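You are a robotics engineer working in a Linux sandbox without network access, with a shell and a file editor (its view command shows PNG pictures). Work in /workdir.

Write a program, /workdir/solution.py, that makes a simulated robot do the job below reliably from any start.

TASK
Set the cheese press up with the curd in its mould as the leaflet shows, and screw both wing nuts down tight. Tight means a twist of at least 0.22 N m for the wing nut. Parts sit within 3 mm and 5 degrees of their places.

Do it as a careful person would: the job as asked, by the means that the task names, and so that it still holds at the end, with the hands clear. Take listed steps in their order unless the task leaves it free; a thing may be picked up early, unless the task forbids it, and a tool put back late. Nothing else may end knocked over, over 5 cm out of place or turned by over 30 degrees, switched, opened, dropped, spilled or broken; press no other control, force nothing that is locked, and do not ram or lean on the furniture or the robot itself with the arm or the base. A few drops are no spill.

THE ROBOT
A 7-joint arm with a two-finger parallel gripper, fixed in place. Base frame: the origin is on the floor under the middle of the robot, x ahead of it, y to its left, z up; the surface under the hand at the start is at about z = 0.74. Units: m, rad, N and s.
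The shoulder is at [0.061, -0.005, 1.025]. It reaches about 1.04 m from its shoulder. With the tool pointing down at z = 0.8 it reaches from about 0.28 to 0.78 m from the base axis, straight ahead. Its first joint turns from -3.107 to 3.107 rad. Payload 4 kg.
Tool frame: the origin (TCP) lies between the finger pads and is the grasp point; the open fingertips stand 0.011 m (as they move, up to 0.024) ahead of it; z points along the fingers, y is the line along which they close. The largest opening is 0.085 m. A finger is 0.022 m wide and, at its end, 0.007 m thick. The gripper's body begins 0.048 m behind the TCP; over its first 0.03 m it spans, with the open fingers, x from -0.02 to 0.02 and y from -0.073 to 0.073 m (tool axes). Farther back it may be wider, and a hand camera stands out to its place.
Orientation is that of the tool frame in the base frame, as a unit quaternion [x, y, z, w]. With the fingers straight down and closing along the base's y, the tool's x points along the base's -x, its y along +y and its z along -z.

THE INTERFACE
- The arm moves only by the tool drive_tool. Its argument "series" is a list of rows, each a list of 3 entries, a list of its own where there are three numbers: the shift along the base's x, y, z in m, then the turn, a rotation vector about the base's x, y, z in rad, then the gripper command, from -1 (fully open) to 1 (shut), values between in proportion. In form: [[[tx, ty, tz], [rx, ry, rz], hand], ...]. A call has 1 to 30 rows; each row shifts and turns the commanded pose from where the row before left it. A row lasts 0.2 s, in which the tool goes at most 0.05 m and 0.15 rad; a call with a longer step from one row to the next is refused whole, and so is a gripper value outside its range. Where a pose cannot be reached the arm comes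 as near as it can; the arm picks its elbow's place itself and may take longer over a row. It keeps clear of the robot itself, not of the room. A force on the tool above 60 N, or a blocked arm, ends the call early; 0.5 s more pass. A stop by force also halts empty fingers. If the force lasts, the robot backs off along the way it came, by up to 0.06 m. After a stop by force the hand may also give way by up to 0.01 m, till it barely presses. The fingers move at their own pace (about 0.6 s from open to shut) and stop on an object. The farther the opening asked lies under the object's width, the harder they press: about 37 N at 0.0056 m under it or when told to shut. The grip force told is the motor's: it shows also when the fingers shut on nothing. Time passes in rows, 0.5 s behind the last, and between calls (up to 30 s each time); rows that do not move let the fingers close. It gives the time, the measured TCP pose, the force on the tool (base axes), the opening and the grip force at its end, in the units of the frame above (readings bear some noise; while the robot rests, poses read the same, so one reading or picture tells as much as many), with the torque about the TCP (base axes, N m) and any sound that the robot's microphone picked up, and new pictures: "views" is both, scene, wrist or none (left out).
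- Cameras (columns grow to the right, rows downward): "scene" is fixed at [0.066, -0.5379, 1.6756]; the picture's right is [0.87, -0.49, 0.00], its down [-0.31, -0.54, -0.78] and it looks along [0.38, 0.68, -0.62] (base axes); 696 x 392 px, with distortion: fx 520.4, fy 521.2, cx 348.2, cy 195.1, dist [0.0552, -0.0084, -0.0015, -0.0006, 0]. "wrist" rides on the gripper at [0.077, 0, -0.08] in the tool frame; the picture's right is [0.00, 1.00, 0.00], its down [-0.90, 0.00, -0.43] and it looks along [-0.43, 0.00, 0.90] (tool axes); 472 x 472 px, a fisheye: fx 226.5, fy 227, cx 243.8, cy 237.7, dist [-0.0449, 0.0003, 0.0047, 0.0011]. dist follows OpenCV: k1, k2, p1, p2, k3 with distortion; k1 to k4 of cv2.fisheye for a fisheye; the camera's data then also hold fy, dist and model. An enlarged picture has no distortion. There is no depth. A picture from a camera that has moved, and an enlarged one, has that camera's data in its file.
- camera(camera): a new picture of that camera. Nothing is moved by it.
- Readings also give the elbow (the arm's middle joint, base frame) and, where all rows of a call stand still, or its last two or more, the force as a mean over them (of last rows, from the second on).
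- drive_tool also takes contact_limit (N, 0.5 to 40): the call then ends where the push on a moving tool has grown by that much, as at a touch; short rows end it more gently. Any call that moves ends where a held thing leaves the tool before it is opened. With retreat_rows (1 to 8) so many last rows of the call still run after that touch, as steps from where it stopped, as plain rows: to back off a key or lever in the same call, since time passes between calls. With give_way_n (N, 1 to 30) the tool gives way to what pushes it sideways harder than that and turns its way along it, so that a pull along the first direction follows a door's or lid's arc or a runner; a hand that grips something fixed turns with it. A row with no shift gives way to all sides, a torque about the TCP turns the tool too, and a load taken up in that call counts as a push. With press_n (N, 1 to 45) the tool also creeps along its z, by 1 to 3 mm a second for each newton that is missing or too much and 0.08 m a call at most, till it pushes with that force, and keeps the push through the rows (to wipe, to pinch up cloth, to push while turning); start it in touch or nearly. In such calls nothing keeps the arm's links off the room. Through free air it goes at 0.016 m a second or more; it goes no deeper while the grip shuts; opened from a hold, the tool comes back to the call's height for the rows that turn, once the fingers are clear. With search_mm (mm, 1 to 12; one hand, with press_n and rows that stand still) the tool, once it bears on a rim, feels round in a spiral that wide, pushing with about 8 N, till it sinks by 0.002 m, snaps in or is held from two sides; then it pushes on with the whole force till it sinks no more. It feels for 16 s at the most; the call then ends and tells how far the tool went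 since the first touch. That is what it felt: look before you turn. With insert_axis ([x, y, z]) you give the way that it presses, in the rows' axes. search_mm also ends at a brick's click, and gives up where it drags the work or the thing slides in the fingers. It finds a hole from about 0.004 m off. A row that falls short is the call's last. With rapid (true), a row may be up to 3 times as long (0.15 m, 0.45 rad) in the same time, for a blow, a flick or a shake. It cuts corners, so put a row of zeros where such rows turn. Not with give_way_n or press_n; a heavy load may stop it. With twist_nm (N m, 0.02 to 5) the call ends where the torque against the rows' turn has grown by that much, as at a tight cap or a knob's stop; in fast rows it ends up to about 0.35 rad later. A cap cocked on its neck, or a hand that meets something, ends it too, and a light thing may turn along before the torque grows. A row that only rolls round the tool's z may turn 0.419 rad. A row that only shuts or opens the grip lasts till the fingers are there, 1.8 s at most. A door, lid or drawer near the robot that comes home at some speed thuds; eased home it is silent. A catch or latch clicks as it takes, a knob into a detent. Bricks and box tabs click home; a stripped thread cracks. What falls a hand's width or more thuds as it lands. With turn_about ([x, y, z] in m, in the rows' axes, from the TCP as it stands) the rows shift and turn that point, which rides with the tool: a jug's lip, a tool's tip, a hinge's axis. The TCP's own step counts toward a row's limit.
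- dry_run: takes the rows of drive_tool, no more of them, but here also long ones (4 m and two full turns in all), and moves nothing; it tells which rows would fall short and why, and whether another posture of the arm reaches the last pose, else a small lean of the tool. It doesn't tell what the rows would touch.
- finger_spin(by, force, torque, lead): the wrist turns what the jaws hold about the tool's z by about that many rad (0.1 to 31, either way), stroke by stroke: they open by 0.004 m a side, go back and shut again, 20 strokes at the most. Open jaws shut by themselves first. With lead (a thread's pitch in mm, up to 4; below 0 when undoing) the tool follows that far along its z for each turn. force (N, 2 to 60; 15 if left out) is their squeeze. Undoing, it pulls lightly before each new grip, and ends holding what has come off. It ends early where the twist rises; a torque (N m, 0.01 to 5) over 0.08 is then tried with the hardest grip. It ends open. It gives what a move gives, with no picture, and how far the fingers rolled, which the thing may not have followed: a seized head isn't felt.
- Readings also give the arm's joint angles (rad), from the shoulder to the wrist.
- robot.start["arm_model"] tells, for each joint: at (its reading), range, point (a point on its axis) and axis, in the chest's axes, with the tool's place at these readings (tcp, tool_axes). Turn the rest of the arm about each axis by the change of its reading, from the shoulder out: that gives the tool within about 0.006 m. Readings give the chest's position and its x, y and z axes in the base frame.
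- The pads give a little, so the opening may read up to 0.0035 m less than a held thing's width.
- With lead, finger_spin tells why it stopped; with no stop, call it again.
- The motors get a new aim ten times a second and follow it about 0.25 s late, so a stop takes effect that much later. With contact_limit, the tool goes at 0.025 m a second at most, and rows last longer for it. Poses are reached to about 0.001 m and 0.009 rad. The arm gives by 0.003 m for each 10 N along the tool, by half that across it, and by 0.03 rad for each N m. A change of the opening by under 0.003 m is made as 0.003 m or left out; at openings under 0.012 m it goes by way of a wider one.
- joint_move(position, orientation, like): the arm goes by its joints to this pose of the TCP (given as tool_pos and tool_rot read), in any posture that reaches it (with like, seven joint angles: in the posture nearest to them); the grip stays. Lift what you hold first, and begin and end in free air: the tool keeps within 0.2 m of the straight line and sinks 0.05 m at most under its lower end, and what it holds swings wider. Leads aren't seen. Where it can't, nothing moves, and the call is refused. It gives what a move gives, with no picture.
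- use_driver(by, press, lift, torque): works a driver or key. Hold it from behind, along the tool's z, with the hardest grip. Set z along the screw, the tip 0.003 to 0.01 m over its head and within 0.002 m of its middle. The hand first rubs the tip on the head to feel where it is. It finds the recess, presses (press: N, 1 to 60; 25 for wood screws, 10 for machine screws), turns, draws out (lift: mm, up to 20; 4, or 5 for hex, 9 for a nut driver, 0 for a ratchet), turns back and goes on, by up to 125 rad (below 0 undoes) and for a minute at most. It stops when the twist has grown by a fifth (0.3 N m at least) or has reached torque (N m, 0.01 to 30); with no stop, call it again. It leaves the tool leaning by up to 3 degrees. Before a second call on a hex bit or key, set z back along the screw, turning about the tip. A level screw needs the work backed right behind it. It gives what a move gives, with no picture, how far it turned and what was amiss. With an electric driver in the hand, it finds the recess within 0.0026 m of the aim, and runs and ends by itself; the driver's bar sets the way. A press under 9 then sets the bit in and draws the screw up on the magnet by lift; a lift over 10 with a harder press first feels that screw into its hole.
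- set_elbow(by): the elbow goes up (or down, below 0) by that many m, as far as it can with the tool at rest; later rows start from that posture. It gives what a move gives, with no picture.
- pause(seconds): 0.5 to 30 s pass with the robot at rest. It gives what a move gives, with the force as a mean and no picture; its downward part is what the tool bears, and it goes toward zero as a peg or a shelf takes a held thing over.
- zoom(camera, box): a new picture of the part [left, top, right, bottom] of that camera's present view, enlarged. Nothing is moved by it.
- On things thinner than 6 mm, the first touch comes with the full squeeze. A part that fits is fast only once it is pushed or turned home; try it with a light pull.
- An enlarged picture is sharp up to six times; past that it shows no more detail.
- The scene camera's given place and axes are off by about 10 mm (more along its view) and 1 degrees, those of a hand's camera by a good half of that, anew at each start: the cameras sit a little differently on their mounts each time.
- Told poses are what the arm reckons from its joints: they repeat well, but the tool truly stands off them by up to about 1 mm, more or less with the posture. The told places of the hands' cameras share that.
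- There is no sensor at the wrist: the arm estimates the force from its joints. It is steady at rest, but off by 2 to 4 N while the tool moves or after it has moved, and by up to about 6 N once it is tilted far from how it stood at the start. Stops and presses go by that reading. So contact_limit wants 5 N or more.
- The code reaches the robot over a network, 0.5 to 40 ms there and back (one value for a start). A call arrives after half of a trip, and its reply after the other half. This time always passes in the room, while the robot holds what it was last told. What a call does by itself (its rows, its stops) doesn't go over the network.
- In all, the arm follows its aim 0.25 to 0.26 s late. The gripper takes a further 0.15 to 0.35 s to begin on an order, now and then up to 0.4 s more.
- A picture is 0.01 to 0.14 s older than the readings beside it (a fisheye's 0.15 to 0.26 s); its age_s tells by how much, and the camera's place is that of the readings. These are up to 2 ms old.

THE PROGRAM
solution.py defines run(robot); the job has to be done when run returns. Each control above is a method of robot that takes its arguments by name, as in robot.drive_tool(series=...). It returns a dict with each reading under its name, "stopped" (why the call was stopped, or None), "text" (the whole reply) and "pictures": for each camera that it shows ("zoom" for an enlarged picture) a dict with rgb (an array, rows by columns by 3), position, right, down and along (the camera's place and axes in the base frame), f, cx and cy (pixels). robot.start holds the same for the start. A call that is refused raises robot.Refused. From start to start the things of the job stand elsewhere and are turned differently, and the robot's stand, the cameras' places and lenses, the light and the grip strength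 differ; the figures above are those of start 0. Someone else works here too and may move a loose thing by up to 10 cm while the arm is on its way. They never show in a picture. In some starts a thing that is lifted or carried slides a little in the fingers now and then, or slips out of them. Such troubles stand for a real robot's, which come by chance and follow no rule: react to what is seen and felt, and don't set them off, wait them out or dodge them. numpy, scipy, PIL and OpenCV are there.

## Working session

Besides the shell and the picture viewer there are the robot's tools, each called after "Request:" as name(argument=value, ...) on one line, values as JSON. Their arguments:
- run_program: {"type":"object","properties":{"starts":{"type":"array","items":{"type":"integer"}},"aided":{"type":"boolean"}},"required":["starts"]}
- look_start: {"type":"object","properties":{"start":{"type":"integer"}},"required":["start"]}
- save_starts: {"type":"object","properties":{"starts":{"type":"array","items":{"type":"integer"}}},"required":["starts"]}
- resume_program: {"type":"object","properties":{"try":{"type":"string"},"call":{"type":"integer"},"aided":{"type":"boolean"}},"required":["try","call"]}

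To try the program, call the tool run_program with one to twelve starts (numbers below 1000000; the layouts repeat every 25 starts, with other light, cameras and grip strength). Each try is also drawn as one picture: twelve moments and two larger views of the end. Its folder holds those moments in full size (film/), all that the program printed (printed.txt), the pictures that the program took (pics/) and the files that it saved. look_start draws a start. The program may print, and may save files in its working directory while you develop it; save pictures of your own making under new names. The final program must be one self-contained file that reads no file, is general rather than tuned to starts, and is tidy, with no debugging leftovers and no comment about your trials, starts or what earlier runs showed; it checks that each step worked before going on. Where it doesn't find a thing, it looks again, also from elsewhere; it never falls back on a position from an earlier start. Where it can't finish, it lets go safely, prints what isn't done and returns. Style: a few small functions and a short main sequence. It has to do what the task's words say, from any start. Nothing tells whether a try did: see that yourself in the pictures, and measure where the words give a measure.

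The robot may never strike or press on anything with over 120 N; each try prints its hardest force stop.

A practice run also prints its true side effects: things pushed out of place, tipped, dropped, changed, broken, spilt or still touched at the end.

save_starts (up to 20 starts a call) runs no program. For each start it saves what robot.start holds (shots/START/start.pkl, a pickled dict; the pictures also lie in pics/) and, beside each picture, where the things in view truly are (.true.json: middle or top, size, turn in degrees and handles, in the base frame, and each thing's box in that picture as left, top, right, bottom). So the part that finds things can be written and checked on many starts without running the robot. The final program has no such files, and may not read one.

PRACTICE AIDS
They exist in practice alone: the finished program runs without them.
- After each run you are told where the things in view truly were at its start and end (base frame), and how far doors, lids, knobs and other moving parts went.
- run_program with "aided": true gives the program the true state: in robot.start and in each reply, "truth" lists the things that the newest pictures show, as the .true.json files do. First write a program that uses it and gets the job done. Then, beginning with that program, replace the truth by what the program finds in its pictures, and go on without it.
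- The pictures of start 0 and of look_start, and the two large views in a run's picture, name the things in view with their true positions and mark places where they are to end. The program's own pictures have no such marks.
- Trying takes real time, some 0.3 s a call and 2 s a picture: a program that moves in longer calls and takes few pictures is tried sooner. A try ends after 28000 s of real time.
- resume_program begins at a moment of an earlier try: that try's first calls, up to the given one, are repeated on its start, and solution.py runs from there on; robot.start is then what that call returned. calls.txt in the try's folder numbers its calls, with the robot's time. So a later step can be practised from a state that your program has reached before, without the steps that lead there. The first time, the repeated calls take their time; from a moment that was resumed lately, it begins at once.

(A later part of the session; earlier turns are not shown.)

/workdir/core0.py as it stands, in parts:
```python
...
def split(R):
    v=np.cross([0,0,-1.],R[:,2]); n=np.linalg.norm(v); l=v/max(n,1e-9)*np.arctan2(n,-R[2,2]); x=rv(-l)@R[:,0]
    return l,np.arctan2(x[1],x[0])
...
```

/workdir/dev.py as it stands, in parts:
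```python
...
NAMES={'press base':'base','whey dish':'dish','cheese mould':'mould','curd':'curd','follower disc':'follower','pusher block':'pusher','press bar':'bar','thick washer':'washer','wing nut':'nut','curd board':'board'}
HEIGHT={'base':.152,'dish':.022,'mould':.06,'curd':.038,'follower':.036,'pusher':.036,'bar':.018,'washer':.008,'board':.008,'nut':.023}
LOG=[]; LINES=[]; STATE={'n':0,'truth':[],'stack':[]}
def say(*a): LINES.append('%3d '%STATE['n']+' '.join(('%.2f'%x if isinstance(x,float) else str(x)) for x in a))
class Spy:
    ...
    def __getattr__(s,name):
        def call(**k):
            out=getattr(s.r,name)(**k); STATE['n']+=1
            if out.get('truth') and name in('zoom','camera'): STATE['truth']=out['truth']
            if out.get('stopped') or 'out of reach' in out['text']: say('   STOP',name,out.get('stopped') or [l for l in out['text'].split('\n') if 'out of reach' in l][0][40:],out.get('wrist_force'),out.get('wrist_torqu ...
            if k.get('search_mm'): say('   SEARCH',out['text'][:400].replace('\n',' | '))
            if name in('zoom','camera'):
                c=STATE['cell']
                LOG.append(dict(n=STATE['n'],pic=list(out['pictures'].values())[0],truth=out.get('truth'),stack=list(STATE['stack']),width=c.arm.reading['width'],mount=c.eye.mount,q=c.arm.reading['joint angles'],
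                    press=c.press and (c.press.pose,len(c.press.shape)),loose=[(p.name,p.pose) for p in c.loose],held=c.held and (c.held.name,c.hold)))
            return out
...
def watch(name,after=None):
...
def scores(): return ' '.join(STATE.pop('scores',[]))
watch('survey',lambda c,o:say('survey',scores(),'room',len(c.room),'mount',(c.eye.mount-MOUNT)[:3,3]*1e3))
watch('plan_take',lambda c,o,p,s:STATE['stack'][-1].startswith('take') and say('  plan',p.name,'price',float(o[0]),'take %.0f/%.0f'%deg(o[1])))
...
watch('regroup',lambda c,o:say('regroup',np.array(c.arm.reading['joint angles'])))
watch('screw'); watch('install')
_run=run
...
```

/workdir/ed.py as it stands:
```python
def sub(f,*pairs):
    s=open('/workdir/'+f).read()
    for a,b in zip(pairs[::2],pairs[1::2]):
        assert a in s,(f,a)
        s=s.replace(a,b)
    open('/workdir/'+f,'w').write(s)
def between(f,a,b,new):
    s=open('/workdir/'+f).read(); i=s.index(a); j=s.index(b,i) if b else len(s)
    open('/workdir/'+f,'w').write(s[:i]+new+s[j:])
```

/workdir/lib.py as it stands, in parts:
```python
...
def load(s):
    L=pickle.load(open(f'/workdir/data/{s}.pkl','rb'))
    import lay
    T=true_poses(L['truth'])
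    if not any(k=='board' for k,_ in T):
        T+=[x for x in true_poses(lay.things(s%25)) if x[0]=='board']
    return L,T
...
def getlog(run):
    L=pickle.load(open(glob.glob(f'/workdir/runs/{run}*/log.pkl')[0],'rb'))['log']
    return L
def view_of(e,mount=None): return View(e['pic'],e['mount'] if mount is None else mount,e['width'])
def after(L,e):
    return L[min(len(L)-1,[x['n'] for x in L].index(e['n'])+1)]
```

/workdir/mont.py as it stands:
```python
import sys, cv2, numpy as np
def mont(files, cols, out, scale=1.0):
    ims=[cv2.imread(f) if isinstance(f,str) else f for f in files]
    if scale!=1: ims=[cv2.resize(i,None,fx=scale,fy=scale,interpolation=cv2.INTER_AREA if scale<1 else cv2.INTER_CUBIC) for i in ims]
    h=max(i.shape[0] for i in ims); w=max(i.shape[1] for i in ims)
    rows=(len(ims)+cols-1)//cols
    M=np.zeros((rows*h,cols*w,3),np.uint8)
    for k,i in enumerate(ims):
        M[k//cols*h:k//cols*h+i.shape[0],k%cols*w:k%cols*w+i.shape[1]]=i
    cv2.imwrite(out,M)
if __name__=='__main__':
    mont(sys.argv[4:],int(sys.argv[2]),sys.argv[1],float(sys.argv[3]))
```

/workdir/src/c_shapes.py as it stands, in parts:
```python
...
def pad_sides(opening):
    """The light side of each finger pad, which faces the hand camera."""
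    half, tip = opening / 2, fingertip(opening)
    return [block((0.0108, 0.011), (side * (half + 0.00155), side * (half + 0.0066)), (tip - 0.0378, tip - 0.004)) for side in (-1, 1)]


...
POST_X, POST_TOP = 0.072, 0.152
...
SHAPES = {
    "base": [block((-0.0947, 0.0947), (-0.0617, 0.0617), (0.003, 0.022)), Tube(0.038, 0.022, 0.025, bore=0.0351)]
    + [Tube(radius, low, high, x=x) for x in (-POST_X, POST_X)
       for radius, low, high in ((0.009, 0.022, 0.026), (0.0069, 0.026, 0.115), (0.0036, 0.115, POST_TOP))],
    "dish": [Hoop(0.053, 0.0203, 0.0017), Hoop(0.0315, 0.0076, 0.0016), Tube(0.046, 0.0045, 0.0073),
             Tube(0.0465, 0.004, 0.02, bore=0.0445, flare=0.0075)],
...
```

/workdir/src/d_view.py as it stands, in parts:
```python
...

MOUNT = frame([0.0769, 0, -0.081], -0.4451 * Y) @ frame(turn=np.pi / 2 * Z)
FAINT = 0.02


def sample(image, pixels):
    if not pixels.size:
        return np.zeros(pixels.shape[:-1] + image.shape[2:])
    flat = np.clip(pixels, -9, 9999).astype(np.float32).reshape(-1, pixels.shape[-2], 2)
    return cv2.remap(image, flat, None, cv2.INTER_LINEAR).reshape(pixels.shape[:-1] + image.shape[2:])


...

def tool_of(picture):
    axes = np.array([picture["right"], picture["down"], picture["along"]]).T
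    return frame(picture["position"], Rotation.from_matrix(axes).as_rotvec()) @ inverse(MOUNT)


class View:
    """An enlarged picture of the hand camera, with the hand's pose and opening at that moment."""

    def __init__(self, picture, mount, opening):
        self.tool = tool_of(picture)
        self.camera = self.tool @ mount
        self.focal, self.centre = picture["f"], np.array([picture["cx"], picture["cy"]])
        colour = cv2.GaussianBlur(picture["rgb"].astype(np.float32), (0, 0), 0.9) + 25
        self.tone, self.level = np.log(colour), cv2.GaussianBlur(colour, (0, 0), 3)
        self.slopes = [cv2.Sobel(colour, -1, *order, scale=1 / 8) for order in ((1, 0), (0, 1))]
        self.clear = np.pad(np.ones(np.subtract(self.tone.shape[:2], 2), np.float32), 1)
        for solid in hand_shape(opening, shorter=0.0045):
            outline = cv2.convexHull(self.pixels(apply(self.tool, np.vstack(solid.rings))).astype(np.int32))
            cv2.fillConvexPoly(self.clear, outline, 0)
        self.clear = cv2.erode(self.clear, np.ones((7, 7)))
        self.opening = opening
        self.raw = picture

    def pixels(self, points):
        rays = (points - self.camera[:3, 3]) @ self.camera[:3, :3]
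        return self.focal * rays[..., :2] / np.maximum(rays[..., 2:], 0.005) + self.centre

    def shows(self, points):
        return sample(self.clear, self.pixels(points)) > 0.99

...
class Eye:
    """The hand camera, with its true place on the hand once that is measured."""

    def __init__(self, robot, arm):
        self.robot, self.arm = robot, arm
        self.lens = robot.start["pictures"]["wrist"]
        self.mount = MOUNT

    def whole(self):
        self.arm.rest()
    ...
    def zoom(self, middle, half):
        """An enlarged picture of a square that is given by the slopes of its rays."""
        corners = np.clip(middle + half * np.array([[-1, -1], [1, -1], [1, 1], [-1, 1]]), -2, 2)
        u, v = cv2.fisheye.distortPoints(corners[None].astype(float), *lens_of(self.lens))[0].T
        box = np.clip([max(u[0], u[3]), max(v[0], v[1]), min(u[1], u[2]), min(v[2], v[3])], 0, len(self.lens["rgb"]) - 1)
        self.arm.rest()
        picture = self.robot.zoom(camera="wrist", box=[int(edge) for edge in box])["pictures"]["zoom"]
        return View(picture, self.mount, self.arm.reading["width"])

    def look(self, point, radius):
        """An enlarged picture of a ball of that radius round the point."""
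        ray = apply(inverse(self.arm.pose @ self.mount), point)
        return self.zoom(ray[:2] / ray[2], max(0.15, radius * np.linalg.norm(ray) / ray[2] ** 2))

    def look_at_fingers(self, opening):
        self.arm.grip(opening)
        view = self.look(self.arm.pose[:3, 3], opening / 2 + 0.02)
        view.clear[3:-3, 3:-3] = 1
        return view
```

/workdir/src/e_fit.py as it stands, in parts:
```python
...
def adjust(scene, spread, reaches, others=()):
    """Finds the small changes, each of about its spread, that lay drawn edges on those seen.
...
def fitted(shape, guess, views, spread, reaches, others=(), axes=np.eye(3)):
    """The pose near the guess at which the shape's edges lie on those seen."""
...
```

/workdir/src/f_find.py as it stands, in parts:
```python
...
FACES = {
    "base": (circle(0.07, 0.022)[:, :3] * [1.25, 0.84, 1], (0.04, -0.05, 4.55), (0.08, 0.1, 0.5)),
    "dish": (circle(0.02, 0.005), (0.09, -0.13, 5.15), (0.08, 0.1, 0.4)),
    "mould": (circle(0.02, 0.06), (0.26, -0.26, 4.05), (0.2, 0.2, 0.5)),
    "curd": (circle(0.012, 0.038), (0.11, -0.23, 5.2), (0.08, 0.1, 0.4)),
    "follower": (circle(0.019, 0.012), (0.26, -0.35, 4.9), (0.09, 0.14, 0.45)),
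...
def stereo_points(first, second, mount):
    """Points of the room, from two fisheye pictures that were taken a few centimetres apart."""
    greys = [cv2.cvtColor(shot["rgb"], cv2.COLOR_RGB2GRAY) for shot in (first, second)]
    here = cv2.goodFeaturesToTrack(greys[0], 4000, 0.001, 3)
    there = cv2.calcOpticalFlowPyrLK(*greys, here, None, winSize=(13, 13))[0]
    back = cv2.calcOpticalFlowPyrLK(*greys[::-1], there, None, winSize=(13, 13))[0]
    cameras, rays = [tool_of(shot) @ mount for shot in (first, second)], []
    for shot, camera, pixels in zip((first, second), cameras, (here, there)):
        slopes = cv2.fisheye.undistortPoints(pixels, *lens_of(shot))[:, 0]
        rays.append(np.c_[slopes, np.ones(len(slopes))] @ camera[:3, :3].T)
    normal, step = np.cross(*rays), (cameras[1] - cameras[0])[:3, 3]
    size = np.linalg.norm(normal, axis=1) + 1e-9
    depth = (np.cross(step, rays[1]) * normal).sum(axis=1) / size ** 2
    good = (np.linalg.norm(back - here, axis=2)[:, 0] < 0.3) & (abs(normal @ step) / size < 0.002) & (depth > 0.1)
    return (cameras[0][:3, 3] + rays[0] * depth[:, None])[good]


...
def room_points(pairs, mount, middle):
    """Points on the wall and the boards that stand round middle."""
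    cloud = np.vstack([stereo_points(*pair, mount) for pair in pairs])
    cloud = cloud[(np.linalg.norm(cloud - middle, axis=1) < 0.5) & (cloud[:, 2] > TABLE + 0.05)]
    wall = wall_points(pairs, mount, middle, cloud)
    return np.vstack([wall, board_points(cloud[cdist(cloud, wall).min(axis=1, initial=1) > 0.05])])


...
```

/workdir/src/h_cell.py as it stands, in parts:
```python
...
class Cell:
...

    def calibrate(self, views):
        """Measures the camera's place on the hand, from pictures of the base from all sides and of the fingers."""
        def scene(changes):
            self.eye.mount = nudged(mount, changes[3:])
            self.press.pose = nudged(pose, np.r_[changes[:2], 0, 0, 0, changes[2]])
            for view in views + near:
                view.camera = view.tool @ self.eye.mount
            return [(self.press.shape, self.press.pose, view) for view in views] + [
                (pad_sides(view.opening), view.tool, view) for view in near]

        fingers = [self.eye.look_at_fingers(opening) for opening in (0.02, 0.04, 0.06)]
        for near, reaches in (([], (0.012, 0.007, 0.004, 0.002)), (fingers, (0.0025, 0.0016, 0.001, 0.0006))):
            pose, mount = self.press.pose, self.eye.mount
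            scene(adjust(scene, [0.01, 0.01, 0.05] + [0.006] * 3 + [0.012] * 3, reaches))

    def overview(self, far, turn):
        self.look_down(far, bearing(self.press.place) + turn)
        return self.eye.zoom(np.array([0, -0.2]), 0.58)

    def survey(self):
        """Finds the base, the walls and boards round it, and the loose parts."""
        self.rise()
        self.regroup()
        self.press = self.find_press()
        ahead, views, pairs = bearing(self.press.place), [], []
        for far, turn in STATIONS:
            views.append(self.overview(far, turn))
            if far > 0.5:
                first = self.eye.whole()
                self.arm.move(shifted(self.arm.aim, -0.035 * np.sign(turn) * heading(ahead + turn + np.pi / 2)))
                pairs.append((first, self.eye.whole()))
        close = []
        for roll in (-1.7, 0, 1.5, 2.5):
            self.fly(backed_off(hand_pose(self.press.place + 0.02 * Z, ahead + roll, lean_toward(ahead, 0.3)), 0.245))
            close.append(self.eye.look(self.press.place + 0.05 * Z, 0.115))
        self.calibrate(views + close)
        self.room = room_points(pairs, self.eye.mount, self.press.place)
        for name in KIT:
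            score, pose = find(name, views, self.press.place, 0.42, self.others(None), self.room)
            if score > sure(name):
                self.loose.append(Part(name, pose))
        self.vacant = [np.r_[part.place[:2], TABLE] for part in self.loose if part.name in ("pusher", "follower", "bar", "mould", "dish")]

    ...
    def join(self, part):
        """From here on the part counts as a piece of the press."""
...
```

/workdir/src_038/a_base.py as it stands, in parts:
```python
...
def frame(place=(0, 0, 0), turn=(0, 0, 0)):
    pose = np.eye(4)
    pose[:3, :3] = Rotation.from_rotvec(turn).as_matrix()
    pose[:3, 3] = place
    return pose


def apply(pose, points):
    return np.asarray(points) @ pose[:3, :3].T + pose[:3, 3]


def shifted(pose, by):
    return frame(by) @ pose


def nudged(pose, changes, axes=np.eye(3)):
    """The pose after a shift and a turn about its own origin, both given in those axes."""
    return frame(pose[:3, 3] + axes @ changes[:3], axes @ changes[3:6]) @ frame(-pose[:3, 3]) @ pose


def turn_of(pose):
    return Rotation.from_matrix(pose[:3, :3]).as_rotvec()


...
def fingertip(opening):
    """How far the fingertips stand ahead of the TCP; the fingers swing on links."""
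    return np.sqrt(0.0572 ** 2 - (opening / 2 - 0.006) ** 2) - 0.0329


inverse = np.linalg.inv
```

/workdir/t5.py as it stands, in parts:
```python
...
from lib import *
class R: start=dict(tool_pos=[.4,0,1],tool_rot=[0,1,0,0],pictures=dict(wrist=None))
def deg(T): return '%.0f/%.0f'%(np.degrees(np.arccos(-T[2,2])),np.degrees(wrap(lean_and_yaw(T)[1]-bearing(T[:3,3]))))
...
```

View /workdir/pics/m.png

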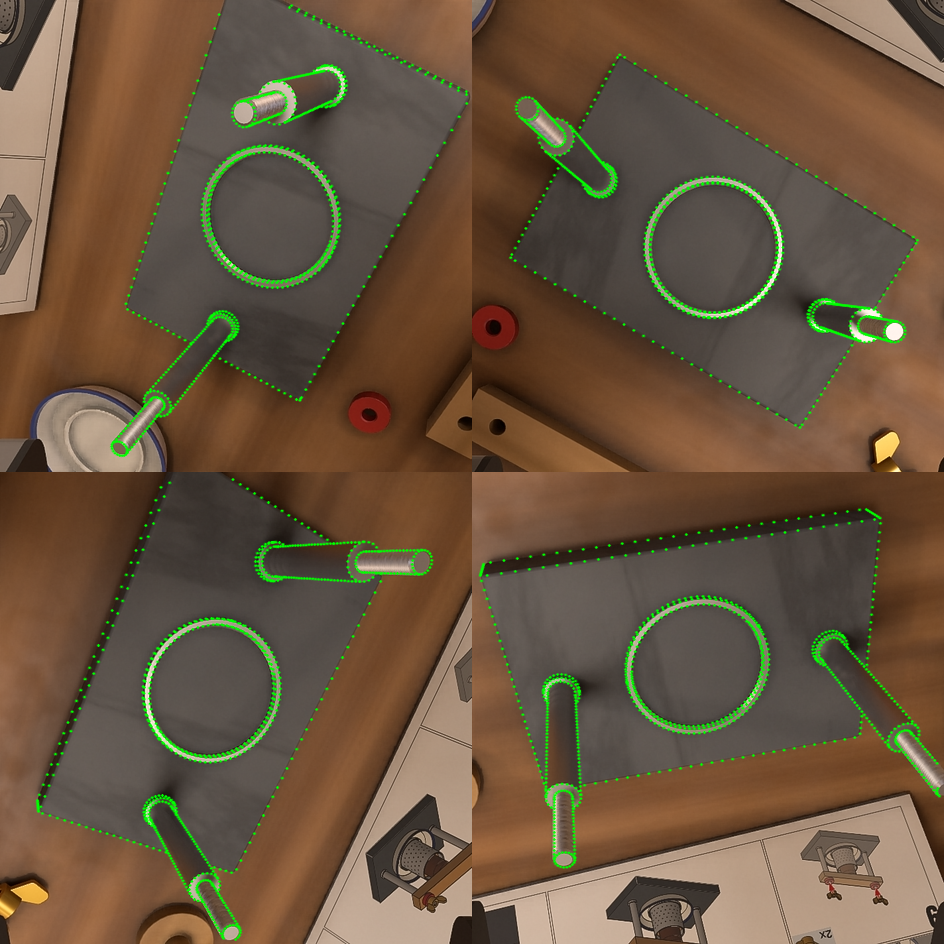

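```bash
cd /workdir; cat > t22.py <<'E'
"""offline: calibration variants, judged by far / near / at-grasp agreement on parts that lie still"""
from lib import *
def go(f):
    run=f[5:16]; L=getlog(run); old=L[-1]['mount']; S=[e for e in L if e['stack']==['survey'] and 'model' not in e['pic']][-8:]; F=[]
    for e in L:
        if e['pic'].get('model') or e['held'] or not e['stack'][-1].startswith('inspect'): continue
        v=view_of(e,old); v.clear[3:-3,3:-3]=1; w=e['width']
        if v.shows(apply(v.tool,[[.011,s*(w/2+.004),fingertip(w)-.039] for s in(-1,1)])).all(): F.append(v)
    if len(F)<3: return None
    F=F[:3]; V=[view_of(e,old) for e in S]; P=[e for e in L if e['stack'][0]!='survey'][0]['press'][0]; Ms={'old':old}
    def joint(ch):
        M=nudged(old,ch[3:9]); Q=nudged(P,np.r_[ch[:2],0,0,0,ch[2]])
        for v in F: v.camera=v.tool@M
        for v,d in zip(V,ch[9:].reshape(-1,3)): v.camera=shifted(v.tool@M,d)
        return [(SHAPES['base'],Q,v) for v in V]+[(pad_sides(v.opening),v.tool,v) for v in F]
    Ms['nuis']=nudged(old,adjust(joint,[.01,.01,.05]+[.006]*3+[.012]*3+[.0003]*24,(.003,.002,.0012,.0006))[3:9])
    pivot=frame([0,0,.33])
    def orbit(ch):
        M=old@pivot@frame(ch[:3],ch[3:])@inverse(pivot)
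        for v in F: v.camera=v.tool@M
        Ms['orbit']=M
        return [(pad_sides(v.opening),v.tool,v) for v in F]
    orbit(adjust(orbit,[.0002,.0002,.001,.006,.006,.002],(.003,.002,.0012,.0006)))
    res={k:[] for k in Ms}
    for i,e in enumerate(L):
        if e['stack'][-2:] in (['take washer','check_hold'],['take pusher','check_hold'],['take nut','check_hold']) and L[i-2]['stack'][-1].startswith('sight'):
            name=e['held'][0]; P0=view_of(e).tool@e['held'][1]
            if P0[2,3]>.76: continue
            for k,M in Ms.items():
                Q=[fitted(SHAPES[name],P0,[view_of(x,M)],[.003,.003,1e-5,1e-5,1e-5,.1],(.003,.0018,.001,.0005)) for x in L[i-2:i+1]]
                x=view_of(e).tool[:3,0]*[1,1,0]; x/=np.linalg.norm(x)
                res[k].append([(Q[0]-Q[1])[:3,3]@x*1e3,(Q[2]-Q[1])[:3,3]@x*1e3])
    if not res['old']: return None
    return run,{k:np.mean(r,axis=0) for k,r in res.items()},{k:(apply(M@inverse(old),[0,0,.02])-[0,0,.02])*1e3 for k,M in Ms.items()}
if __name__=='__main__':
    from multiprocessing import Pool
    A=[]
    with Pool(2) as P:
        for r in P.imap(go,sorted(glob.glob('runs/03[789]*/log.pkl'))):
            if r: print(r[0],' '.join('%s %s'%kv for kv in r[1].items()),'| shift',r[2]['nuis'],r[2]['orbit'],flush=True); A.append(list(r[1].values()))
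    print('mean',np.mean(A,axis=0),'sd',np.std(A,axis=0))
E
export OMP_NUM_THREADS=1 OPENBLAS_NUM_THREADS=1; time python3 t22.py
```

```text
037_start50 old [ 0.16 -0.09] nuis [ 0.15 -0.03] orbit [-0.06  0.12] | shift [ 0.03 -0.11  0.22] [-0.09 -0.1   0.57]
037_start51 old [-0.04 -0.13] nuis [ 0.01 -0.13] orbit [-0.12 -0.03] | shift [-0.06 -0.19  0.12] [-0.13 -0.19  0.31]
037_start52 old [ 0.02 -0.1 ] nuis [ 0.26 -0.25] orbit [ 0.32 -0.31] | shift [-0.12 -0.22 -0.28] [ 0.03 -0.22 -0.55]
037_start54 old [ 0.34 -0.02] nuis [ 0.4  -0.03] orbit [ 0.36 -0.  ] | shift [-0.1  -0.08  0.02] [-0.15 -0.08  0.13]
037_start55 old [-0.46  0.13] nuis [-0.07 -0.06] orbit [-0.02 -0.09] | shift [-0.59 -0.65 -0.06] [-0.59 -0.64 -0.05]
037_start78 old [-0.2   0.17] nuis [-0.04  0.02] orbit [ 0.03 -0.07] | shift [-0.07  0.15 -0.23] [ 0.05  0.14 -0.47]
038_start29 old [-0.08  0.19] nuis [ 0.31 -0.14] orbit [ 0.4  -0.24] | shift [-0.33 -0.37 -0.3 ] [-0.27 -0.36 -0.43]
038_start31 old [-0.18  0.09] nuis [ 0.09 -0.03] orbit [ 0.06 -0.01] | shift [-0.29  0.28 -0.09] [-0.29  0.27 -0.06]
038_start32 old [-0.72  0.54] nuis [0.05 0.03] orbit [ 0.21 -0.05] | shift [-0.9  -0.45 -0.32] [-0.88 -0.45 -0.37]
038_start33 old [-0.18  0.15] nuis [0.09 0.07] orbit [-0.    0.13] | shift [-0.37  0.02  0.1 ] [-0.4   0.02  0.22]
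038_start34 old [ 0.95 -0.14] nuis [ 0.   -0.03] orbit [0.14 0.22] | shift [0.63 0.38 0.09] [0.53 0.37 0.63]
038_start36 old [0.04 0.09] nuis [-0.    0.08] orbit [-0.08  0.13] | shift [ 0.19  0.32 -0.09] [ 0.17  0.32 -0.01]
038_start37 old [-0.33  0.37] nuis [0.14 0.05] orbit [ 0.29 -0.05] | shift [-0.49  0.35 -0.3 ] [-0.4   0.34 -0.49]
038_start50 old [-0.02 -0.18] nuis [-0.14 -0.06] orbit [-0.4   0.15] | shift [0.17 0.06 0.18] [0.03 0.06 0.55]
039_start34 old [ 0.62 -0.57] nuis [ 0.22 -0.31] orbit [-0.15  0.11] | shift [0.4  0.39 0.14] [0.23 0.39 0.74]
039_start35 old [ 0.18 -0.32] nuis [-0.48 -0.12] orbit [-1.62  0.67] | shift [ 1.28  0.39 -0.2 ] [1.78 0.38 0.69]
039_start36 old [-0.14  0.19] nuis [0.01 0.12] orbit [-0.08  0.16] | shift [-0.13  0.11 -0.02] [-0.13  0.11  0.05]
039_start54 old [-0.25  0.1 ] nuis [-0.09 -0.02] orbit [-0.07 -0.06] | shift [-0.11 -0.23 -0.13] [-0.05 -0.22 -0.24]
039_start55 old [ 0. -0.] nuis [ 0.13 -0.18] orbit [ 0.2  -0.24] | shift [ 0.08 -0.3  -0.41] [ 0.17 -0.29 -0.55]
mean [[-0.01  0.03]
 [ 0.06 -0.05]
 [-0.03  0.03]] sd [[0.36 0.24]
 [0.19 0.11]
 [0.42 0.21]]
real	0m35.379s
user	1m2.997s
sys	0m6.652s
```

```bash
cd /workdir; ls shots; python3 - <<'E'
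from lib import *
for f in sorted(glob.glob('shots/*/start.pkl')):
    s=pickle.load(open(f,'rb')); T=frame(s['tool_pos'],Rotation.from_quat(s['tool_rot']).as_rotvec()); D=inverse(T)@tool_of(s['pictures']['wrist'])
    print(f,D[:3,3]*1e3,turn_of(D)*1e3)
E
ls runs/039_start35/pics | head -5; cat runs/039_start35/pics/000_wrist.json | head -c 900
```

```text
0
1
10
11
12
2
3
4
5
6
7
8
9
shots/0/start.pkl [-0.1 -0.2 -0.1] [0.09 1.27 1.1 ]
shots/1/start.pkl [-0.12  0.42 -0.42] [-2.04 -0.26  1.22]
shots/10/start.pkl [-0.12 -0.36 -0.32] [-0.57 -0.3   0.95]
shots/11/start.pkl [-0.13 -0.24  0.07] [ 1.21 -0.39 -0.09]
shots/12/start.pkl [0.17 0.14 0.17] [ 0.02 -0.39  1.43]
shots/2/start.pkl [-0.24  0.17  0.05] [ 0.69  0.69 -1.63]
shots/3/start.pkl [ 0.59 -0.1   0.38] [-2.25  3.59 -0.89]
shots/4/start.pkl [ 0.16 -0.11  0.16] [-0.66 -0.52  0.28]
shots/5/start.pkl [-0.29 -0.17 -0.49] [ 0.83  0.15 -1.33]
shots/6/start.pkl [ 0.36  0.13 -0.04] [-0.06  0.73  0.99]
shots/7/start.pkl [ 0.39  0.15 -0.11] [ 1.18 -0.08 -0.  ]
shots/8/start.pkl [ 0.29 -0.11 -0.4 ] [ 2.1  -1.83  1.11]
shots/9/start.pkl [-0.09  0.41 -0.18] [-0.71 -2.4  -0.63]
000_scene.json
000_scene.png
000_wrist.json
000_wrist.png
006_zoom.json
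{"position": [0.3801, -0.0064, 1.1594], "right": [0.0003, 1.0, 0.0007], "down": [0.9022, -0.0006, 0.4312], "along": [0.4312, 0.0005, -0.9023], "f": 226.5, "cx": 243.8, "cy": 237.7, "fy": 227.0, "dist": [-0.0449, 0.0003, 0.0047, 0.0011], "model": "fisheye", "age_s": 0.207}
```

Request:
save_starts(starts=[35,32,55,34])

```text
shots/35: start.pkl, pics/000_scene.true.json, pics/000_wrist.true.json
shots/32: start.pkl, pics/000_scene.true.json, pics/000_wrist.true.json
shots/55: start.pkl, pics/000_scene.true.json, pics/000_wrist.true.json
shots/34: start.pkl, pics/000_scene.true.json, pics/000_wrist.true.json
```

```bash
cd /workdir; python3 - <<'E'
from lib import *
for s in (35,32,55,34):
    s=pickle.load(open(f'shots/{s}/start.pkl','rb')); T=frame(s['tool_pos'],Rotation.from_quat(s['tool_rot']).as_rotvec()); D=inverse(T)@tool_of(s['pictures']['wrist'])
    print(s['tool_pos'],s['tool_rot'],D[:3,3]*1e3,turn_of(D)*1e3)
L=getlog('039_start35')
for e in L:
    if 270<e['n']<300:
        v=view_of(e); print(e['n'],e['stack'][-1],'tool',v.tool[:3,3]*1e3,'loose',[P[:3,3]*1e3 for k,P in e['loose'] if k=='washer'][-1:],e['held'] and ((v.tool@e['held'][1])[:3,3]*1e3))
E
```

```text
[0.4598, -0.0062, 1.0792] [0.0, 1.0, 0.0, 0.0] [ 2.74 -0.17  0.74] [-0.7  -0.73  0.31]
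[0.4451, 0.2809, 1.0146] [-0.001, 1.0, 0.001, 0.0] [-0.02 -0.65 -0.22] [ 1.19 -1.51  3.49]
[0.4515, 0.0873, 1.0661] [-0.001, 1.0, 0.0, 0.0] [-0.07 -0.37 -0.46] [ 0.98 -0.84  3.22]
[0.0362, -0.3741, 1.086] [0.0, 1.0, 0.001, 0.0] [0.12 0.36 0.42] [-1.11  0.26 -1.39]
274 sight washer tool [563.49  23.18 988.88] loose [array([563.07,  22.04, 739.98])] None
278 sight washer tool [560.88  19.65 826.1 ] loose [array([563.11,  21.77, 740.01])] None
285 check_hold tool [563.53  23.24 765.03] loose [array([563.03,  22.05, 740.02])] [564.82  23.74 739.55]
290 line_up washer tool [536.99 192.73 945.47] loose [array([562.8 ,  22.66, 740.59])] [537.25 193.56 921.04]
294 line_up washer tool [536.51 192.54 924.58] loose [array([537.38, 193.54, 921.02])] [536.9  193.34 900.12]
```

```bash
cd /workdir; python3 - <<'E'
from ed import *
sub('src/d_view.py','''MOUNT = frame([0.0769, 0, -0.081], -0.4451 * Y) @ frame(turn=np.pi / 2 * Z)
''','',
'''def tool_of(picture):
    axes = np.array([picture["right"], picture["down"], picture["along"]]).T
    return frame(picture["position"], Rotation.from_matrix(axes).as_rotvec()) @ inverse(MOUNT)
''','''def told_camera(picture):
    axes = np.array([picture["right"], picture["down"], picture["along"]]).T
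    return frame(picture["position"], Rotation.from_matrix(axes).as_rotvec())
''','''    def __init__(self, picture, mount, opening):
        self.tool = tool_of(picture)
        self.camera = self.tool @ mount
''','''    def __init__(self, picture, offset, tool, opening):
        self.told, self.tool, self.opening = told_camera(picture), tool, opening
        self.camera = self.told @ offset
''','''        self.opening = opening
        self.raw''','''        self.raw''',
'''    """The hand camera, with its true place on the hand once that is measured."""''','''    """The hand camera, with its offset from where it is told to be once that is measured."""''',
'''        self.mount = MOUNT
''','''        self.mount, self.offset = inverse(arm.pose) @ told_camera(self.lens), np.eye(4)
''','View(picture, self.mount, self.arm.reading["width"])','View(picture, self.offset, self.arm.pose, self.arm.reading["width"])',
'inverse(self.arm.pose @ self.mount)','inverse(self.arm.pose @ self.mount @ self.offset)')
s=open('src/f_find.py').read().replace('tool_of(shot) @ mount','told_camera(shot) @ offset').replace('mount','offset'); open('src/f_find.py','w').write(s)
between('src/h_cell.py','    def calibrate(','    def overview(','''    def calibrate(self, views):
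        """Measures the camera's offset from pictures of the base from all sides, and then also of the fingers.

        The arm stands a little off its readings, so each picture of the base has some play of its own.
        """
        def scene(changes):
            self.press.pose = nudged(pose, np.r_[changes[:2], 0, 0, 0, changes[2]])
            self.eye.offset = offset @ frame(changes[3:6], changes[6:9])
            for view, play in zip(views + near, np.r_[changes[9:], np.zeros(3 * len(near))].reshape(-1, 3)):
                view.camera = shifted(view.told @ self.eye.offset, play)
            return [(self.press.shape, self.press.pose, view) for view in views] + [
                (pad_sides(view.opening), view.tool, view) for view in near]

        fingers = [self.eye.look_at_fingers(opening) for opening in (0.02, 0.04, 0.06)]
        spread = [0.01, 0.01, 0.05] + [0.006] * 3 + [0.012] * 3 + [0.0003] * 3 * len(views)
        for near, reaches in (([], (0.012, 0.007, 0.004, 0.002)), (fingers, (0.003, 0.002, 0.0012, 0.0006))):
            pose, offset = self.press.pose, self.eye.offset
            scene(adjust(scene, spread, reaches))

''')
sub('src/h_cell.py','room_points(pairs, self.eye.mount,','room_points(pairs, self.eye.offset,')
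sub('dev.py',"mount=c.eye.mount,","offset=c.eye.offset,tool=c.arm.pose,","'mount',(c.eye.mount-MOUNT)[:3,3]*1e3))","'mount',c.eye.mount[:3,3]*1e3,c.eye.offset[:3,3]*1e3,turn_of(c.eye.offset)*1e3))",
"press=c.press and (c.press.pose,len(c.press.shape))","press=c.press and (c.press.pose,len(c.press.shape),list(STATE['joined']))","STATE={'n':0,","STATE={'n':0,'joined':[],",
"watch('screw')","watch('join',lambda c,o,p:STATE['joined'].append((p.name,c.press.shape[-1].pose))); watch('screw')")
sub('lib.py',"def view_of(e,mount=None): return View(e['pic'],e['mount'] if mount is None else mount,e['width'])",
"""MOUNT = frame([0.0769, 0, -0.081], -0.4451 * Y) @ frame(turn=np.pi / 2 * Z)
def view_of(e,later=None):
    l=later or e
    if 'offset' in e: return View(e['pic'],l['offset'],e['tool'],e['width'])
    return View(e['pic'],inverse(MOUNT)@l['mount'],told_camera(e['pic'])@inverse(MOUNT),e['width'])""")
sub('t5.py',"pictures=dict(wrist=None)","pictures=dict(wrist=dict(position=[0,0,0],right=X,down=Y,along=Z))")
E
cat > t24.py <<'E'
"""tint of nut / washer sample points: present vs absent"""
from lib import *
def tint(name,P,v):
    t=v.tone@np.float32([-1,2,-1]); pts=apply(P,FACES[name][0][:,:3]); x=sample(t,v.pixels(pts))[v.shows(pts)]
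    return (np.median(x),np.median(t[v.clear>0])) if len(x) else (np.nan,np.nan)
for f in sorted(glob.glob('runs/03[789]*/log.pkl')):
    L=pickle.load(open(f,'rb'))['log']; A={}
    for i,e in enumerate(L):
        k=e['stack'][-1]
        if k in('sight nut','inspect nut','sight washer','inspect washer'):
            name=k.split()[1]; nx=[x for x in L[i:] if x['stack'][-1]!=k or x is L[-1]][0] if k[0]=='i' else after(L,e)
            C=[P for n,P in nx['loose'] if n==name]+([frame([s*POST_X,0,0]) for s in ()])
            T=[np.array(t['centre']) for t in e['truth'] if NAMES.get(t['name'])==name]; v=view_of(e)
            C=[P for P in C if T and min(np.linalg.norm(apply(P,.008*Z)-t) for t in T)<.006 and v.shows(P[None,:3,3])[0]]
            for P in C: A.setdefault(k,[]).append(tint(name,P,v))
    print(f[5:16],' | '.join('%s abs %.2f rel %.2f bg %.2f..%.2f'%(k[0]+k.split()[1][0],*((np.nanmin if 'nut' in k else np.nanmax)(x) for x in(np.array(a)[:,0],np.array(a)@[1,-1])),np.nanmin(np.array(a)[:,1]),np.nanmax(np.array(a)[:,1])) for k,a in sorted(A.items())))
E
python3 t24.py
```

```text
037_start50 sn abs 0.46 rel 0.45 bg 0.01..0.01 | sw abs -0.57 rel -0.57 bg -0.00..0.00
037_start51 in abs 0.23 rel 0.22 bg 0.02..0.03 | sn abs 0.52 rel 0.50 bg 0.00..0.02 | sw abs -0.72 rel -0.72 bg -0.00..0.00
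037_start52 in abs 0.36 rel 0.33 bg 0.02..0.04 | sn abs 0.50 rel 0.46 bg 0.02..0.04 | sw abs -0.71 rel -0.71 bg -0.00..0.01
037_start54 in abs 0.48 rel 0.45 bg 0.03..0.03 | sn abs 0.31 rel 0.31 bg -0.03..0.03 | sw abs -0.77 rel -0.75 bg -0.03..-0.00
037_start55 in abs 0.28 rel 0.27 bg 0.01..0.03 | sn abs 0.33 rel 0.30 bg 0.02..0.03 | sw abs -0.68 rel -0.67 bg -0.00..0.02
037_start78 in abs 0.28 rel 0.24 bg 0.01..0.04 | sn abs 0.46 rel 0.43 bg -0.01..0.03 | sw abs -0.63 rel -0.62 bg -0.02..0.00
038_start29 in abs 0.31 rel 0.31 bg -0.00..0.03 | sn abs 0.47 rel 0.43 bg 0.00..0.05 | sw abs -0.73 rel -0.72 bg -0.02..0.01
038_start31 sn abs 0.43 rel 0.41 bg 0.00..0.03 | sw abs -0.69 rel -0.68 bg -0.02..-0.02
038_start32 in abs 0.25 rel 0.24 bg 0.00..0.04 | sn abs 0.36 rel 0.39 bg -0.02..0.06 | sw abs -0.70 rel -0.70 bg -0.01..0.01
038_start33 in abs 0.21 rel 0.20 bg 0.01..0.04 | sn abs 0.46 rel 0.43 bg 0.01..0.06 | sw abs -0.62 rel -0.61 bg -0.01..0.01
038_start34 
038_start35 
038_start36 sn abs 0.43 rel 0.44 bg -0.00..0.06 | sw abs -0.63 rel -0.63 bg -0.01..0.01
038_start37 in abs 0.29 rel 0.24 bg 0.04..0.05 | sn abs 0.52 rel 0.46 bg 0.03..0.07 | sw abs -0.62 rel -0.63 bg 0.01..0.02
038_start50 in abs 0.32 rel 0.30 bg 0.02..0.02 | sn abs 0.49 rel 0.42 bg 0.02..0.08 | sw abs -0.57 rel -0.56 bg -0.01..0.00
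039_start31 
039_start34 in abs 0.33 rel 0.26 bg 0.06..0.06 | iw abs 0.10 rel 0.06 bg 0.04..0.04 | sn abs 0.48 rel 0.42 bg 0.05..0.06 | sw abs -0.56 rel -0.58 bg 0.02..0.06
039_start35 in abs 0.41 rel 0.38 bg 0.03..0.03 | sn abs 0.28 rel 0.32 bg -0.04..0.03 | sw abs -0.62 rel -0.59 bg -0.03..-0.02
039_start36 sw abs -0.57 rel -0.56 bg -0.01..-0.00
039_start54 in abs 0.08 rel 0.09 bg -0.02..-0.01 | sn abs 0.44 rel 0.42 bg -0.01..0.04 | sw abs -0.67 rel -0.64 bg -0.04..-0.02
039_start55 in abs 0.30 rel 0.29 bg 0.01..0.03 | iw abs -0.85 rel -0.88 bg 0.03..0.03 | sn abs 0.42 rel 0.39 bg 0.01..0.03 | sw abs -0.67 rel -0.67 bg -0.00..0.02
```

```bash
cd /workdir; cat > t25.py <<'E'
from lib import *
ims=[]
for run,n,name in (('039_start31',104,'mould'),('038_start36',None,'nut'),('039_start35',595,'nut'),('038_start35',None,'curd')):
    L=getlog(run); C=[e for e in L if e['stack'][-1].startswith('choose') and (n is None or e['n']<=n)][-4:]
    T=[t for e in C for t in e['truth'] if NAMES.get(t['name'])==name and t['tilt'] not in(0,90) or name=='mould'==NAMES.get(t['name'])][0]; print(run,[e['n'] for e in C],T)
    for e in C:
        v=view_of(e); c=v.pixels(np.array([T['centre']]))[0]
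        ims.append(cv2.resize(cv2.getRectSubPix(v.raw['rgb'][...,::-1].copy(),(130,130),(float(c[0]),float(c[1]))),(260,260),interpolation=cv2.INTER_CUBIC))
mont(ims,4,'pics/m.png')
E
python3 t25.py
```

```text
039_start31 [95, 98, 101, 104] {'name': 'cheese mould', 'centre': [0.448, 0.5, 0.769], 'size': [0.057, 0.057, 0.06], 'yaw': 24.0, 'tilt': 90, 'foot_top_z': [0.73, 0.809]}
038_start36 [713, 716, 719, 722] {'name': 'wing nut', 'centre': [0.632, 0.421, 0.754], 'size': [0.042, 0.017, 0.023], 'yaw': -8.0, 'tilt': 49, 'foot_top_z': [0.73, 0.777]}
039_start35 [586, 589, 592, 595] {'name': 'wing nut', 'centre': [0.397, 0.184, 0.747], 'size': [0.042, 0.017, 0.023], 'yaw': 74.0, 'tilt': 119, 'foot_top_z': [0.734, 0.76]}
038_start35 [224, 227, 230, 233] {'name': 'curd', 'centre': [0.541, 0.274, 0.834], 'size': [0.049, 0.049, 0.038], 'yaw': 104.0, 'tilt': 23, 'foot_top_z': [0.803, 0.864]}
```

View /workdir/pics/m.png

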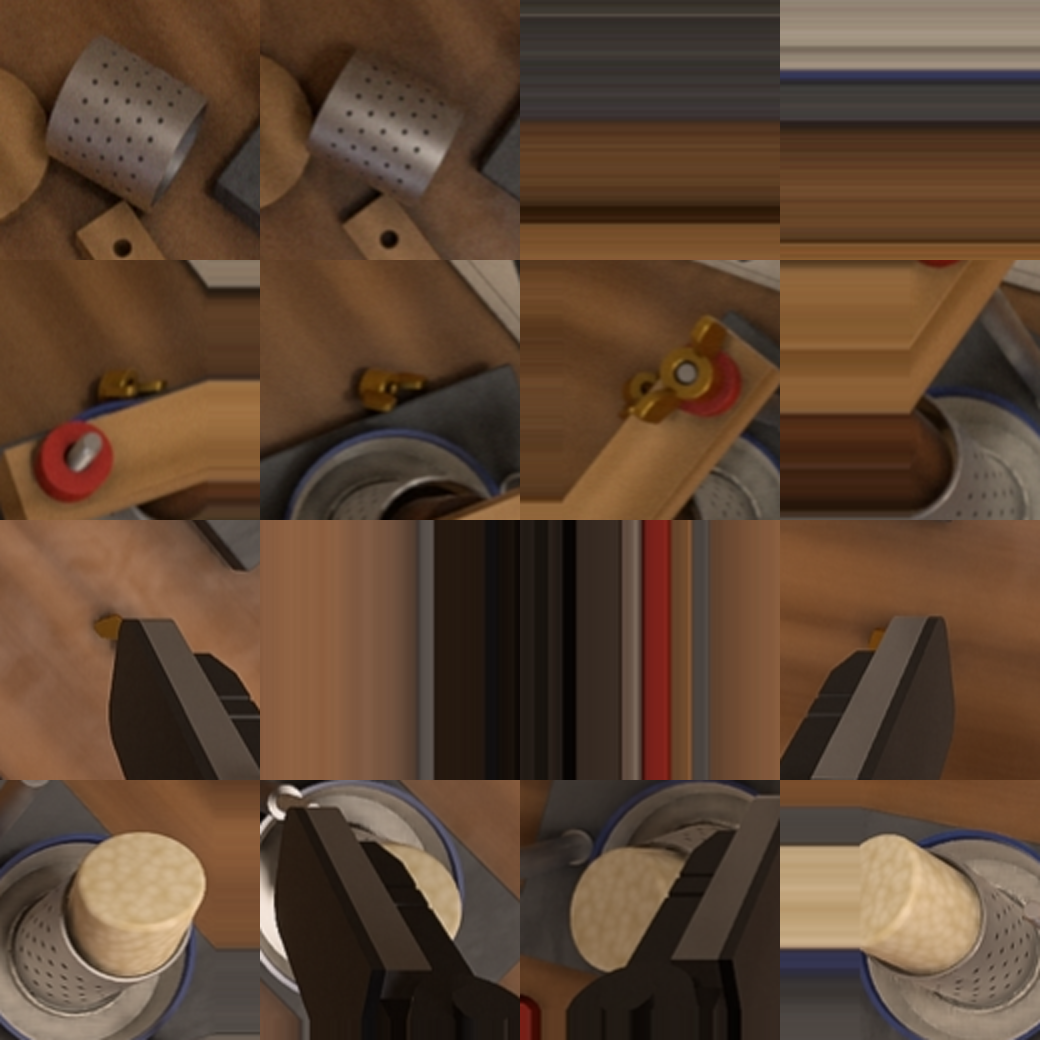

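```bash
cd /workdir; cat > t24.py <<'E'
"""face tones in (tint, warmth, brightness)"""
from lib import *
B=np.array([[-1,2,-1],[1,0,-1],[0,1,0]]); A={}
for f in sorted(glob.glob('runs/03[789]*/log.pkl')):
    L=pickle.load(open(f,'rb'))['log']; e0=[e for e in L if e['stack'][0]!='survey'][0]
    V=[view_of(e,e0) for e in L if e['stack']==['survey'] and 'model' not in e['pic']][-8:-4]
    def add(k,P,views,tag):
        pts=apply(P,FACES[k][0][:,:3]); x=np.vstack([sample(v.tone,v.pixels(pts))[v.shows(pts)] for v in views])
        if len(x)>3: A.setdefault((k,tag),[]).append(np.median(x@B.T,axis=0))
    for k,P in e0['loose']+[('base',e0['press'][0])]:
        for v in V: add(k,P,[v],'survey')
    for i,e in enumerate(L[:-1]):
        k=e['stack'][-1].split()
        if k[0]=='sight':
            v=view_of(e)
            for n,P in L[i+1]['loose']:
                if n==k[1] and P[2,3]<.76 and np.linalg.norm((P-v.tool)[:2,3])<.05 and any(np.linalg.norm(np.array(t['centre'])-P[:3,3])<.04 for t in e['truth'] if NAMES.get(t['name'])==n): add(n,P,[v],'sight')
for k in sorted(A): a=np.array(A[k]); print(k,len(a),'med',np.median(a,0),'lo',np.percentile(a,2,axis=0),'hi',np.percentile(a,98,axis=0))
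E
python3 t24.py
```

```text
('bar', 'sight') 52 med [0.08 0.66 4.81] lo [0.03 0.5  4.46] hi [0.15 0.86 5.09]
('bar', 'survey') 46 med [0.09 0.65 4.93] lo [0.04 0.53 4.61] hi [0.16 0.79 5.14]
('base', 'survey') 84 med [0.   0.11 4.57] lo [-0.02 -0.01  4.36] hi [0.03 0.2  4.72]
('board', 'survey') 40 med [0.12 0.73 4.73] lo [0.08 0.66 4.59] hi [0.15 0.84 4.86]
('curd', 'sight') 41 med [0.11 0.38 5.12] lo [0.07 0.27 4.87] hi [0.13 0.45 5.31]
('curd', 'survey') 41 med [0.11 0.37 5.19] lo [0.09 0.25 5.06] hi [0.15 0.42 5.34]
('dish', 'sight') 1 med [0.08 0.25 5.25] lo [0.08 0.25 5.25] hi [0.08 0.25 5.25]
('dish', 'survey') 28 med [0.04 0.23 5.17] lo [0.01 0.14 5.02] hi [0.08 0.32 5.33]
('follower', 'sight') 38 med [0.09 0.66 4.65] lo [0.06 0.56 4.54] hi [0.12 0.75 4.92]
('follower', 'survey') 43 med [0.08 0.62 4.99] lo [0.05 0.5  4.73] hi [0.16 0.75 5.11]
('mould', 'sight') 42 med [-0.03  0.51  3.92] lo [-0.06  0.37  3.69] hi [0.03 0.7  4.19]
('mould', 'survey') 38 med [-0.02  0.46  4.06] lo [-0.05  0.34  3.85] hi [0.02 0.55 4.27]
('nut', 'sight') 95 med [0.5  1.11 4.72] lo [0.25 0.51 4.28] hi [0.59 1.27 5.62]
('nut', 'survey') 76 med [0.53 1.04 5.18] lo [0.28 0.27 4.57] hi [0.62 1.18 5.63]
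('pusher', 'sight') 40 med [-0.08  0.51  4.27] lo [-0.11  0.39  4.07] hi [-0.04  0.71  4.59]
('pusher', 'survey') 45 med [-0.07  0.47  4.6 ] lo [-0.1   0.32  4.22] hi [-0.02  0.68  4.88]
('washer', 'sight') 84 med [-0.71  0.93  4.27] lo [-0.83  0.74  3.86] hi [-0.57  1.22  4.56]
('washer', 'survey') 90 med [-0.69  0.88  4.4 ] lo [-0.85  0.74  4.05] hi [-0.55  1.17  4.73]
```

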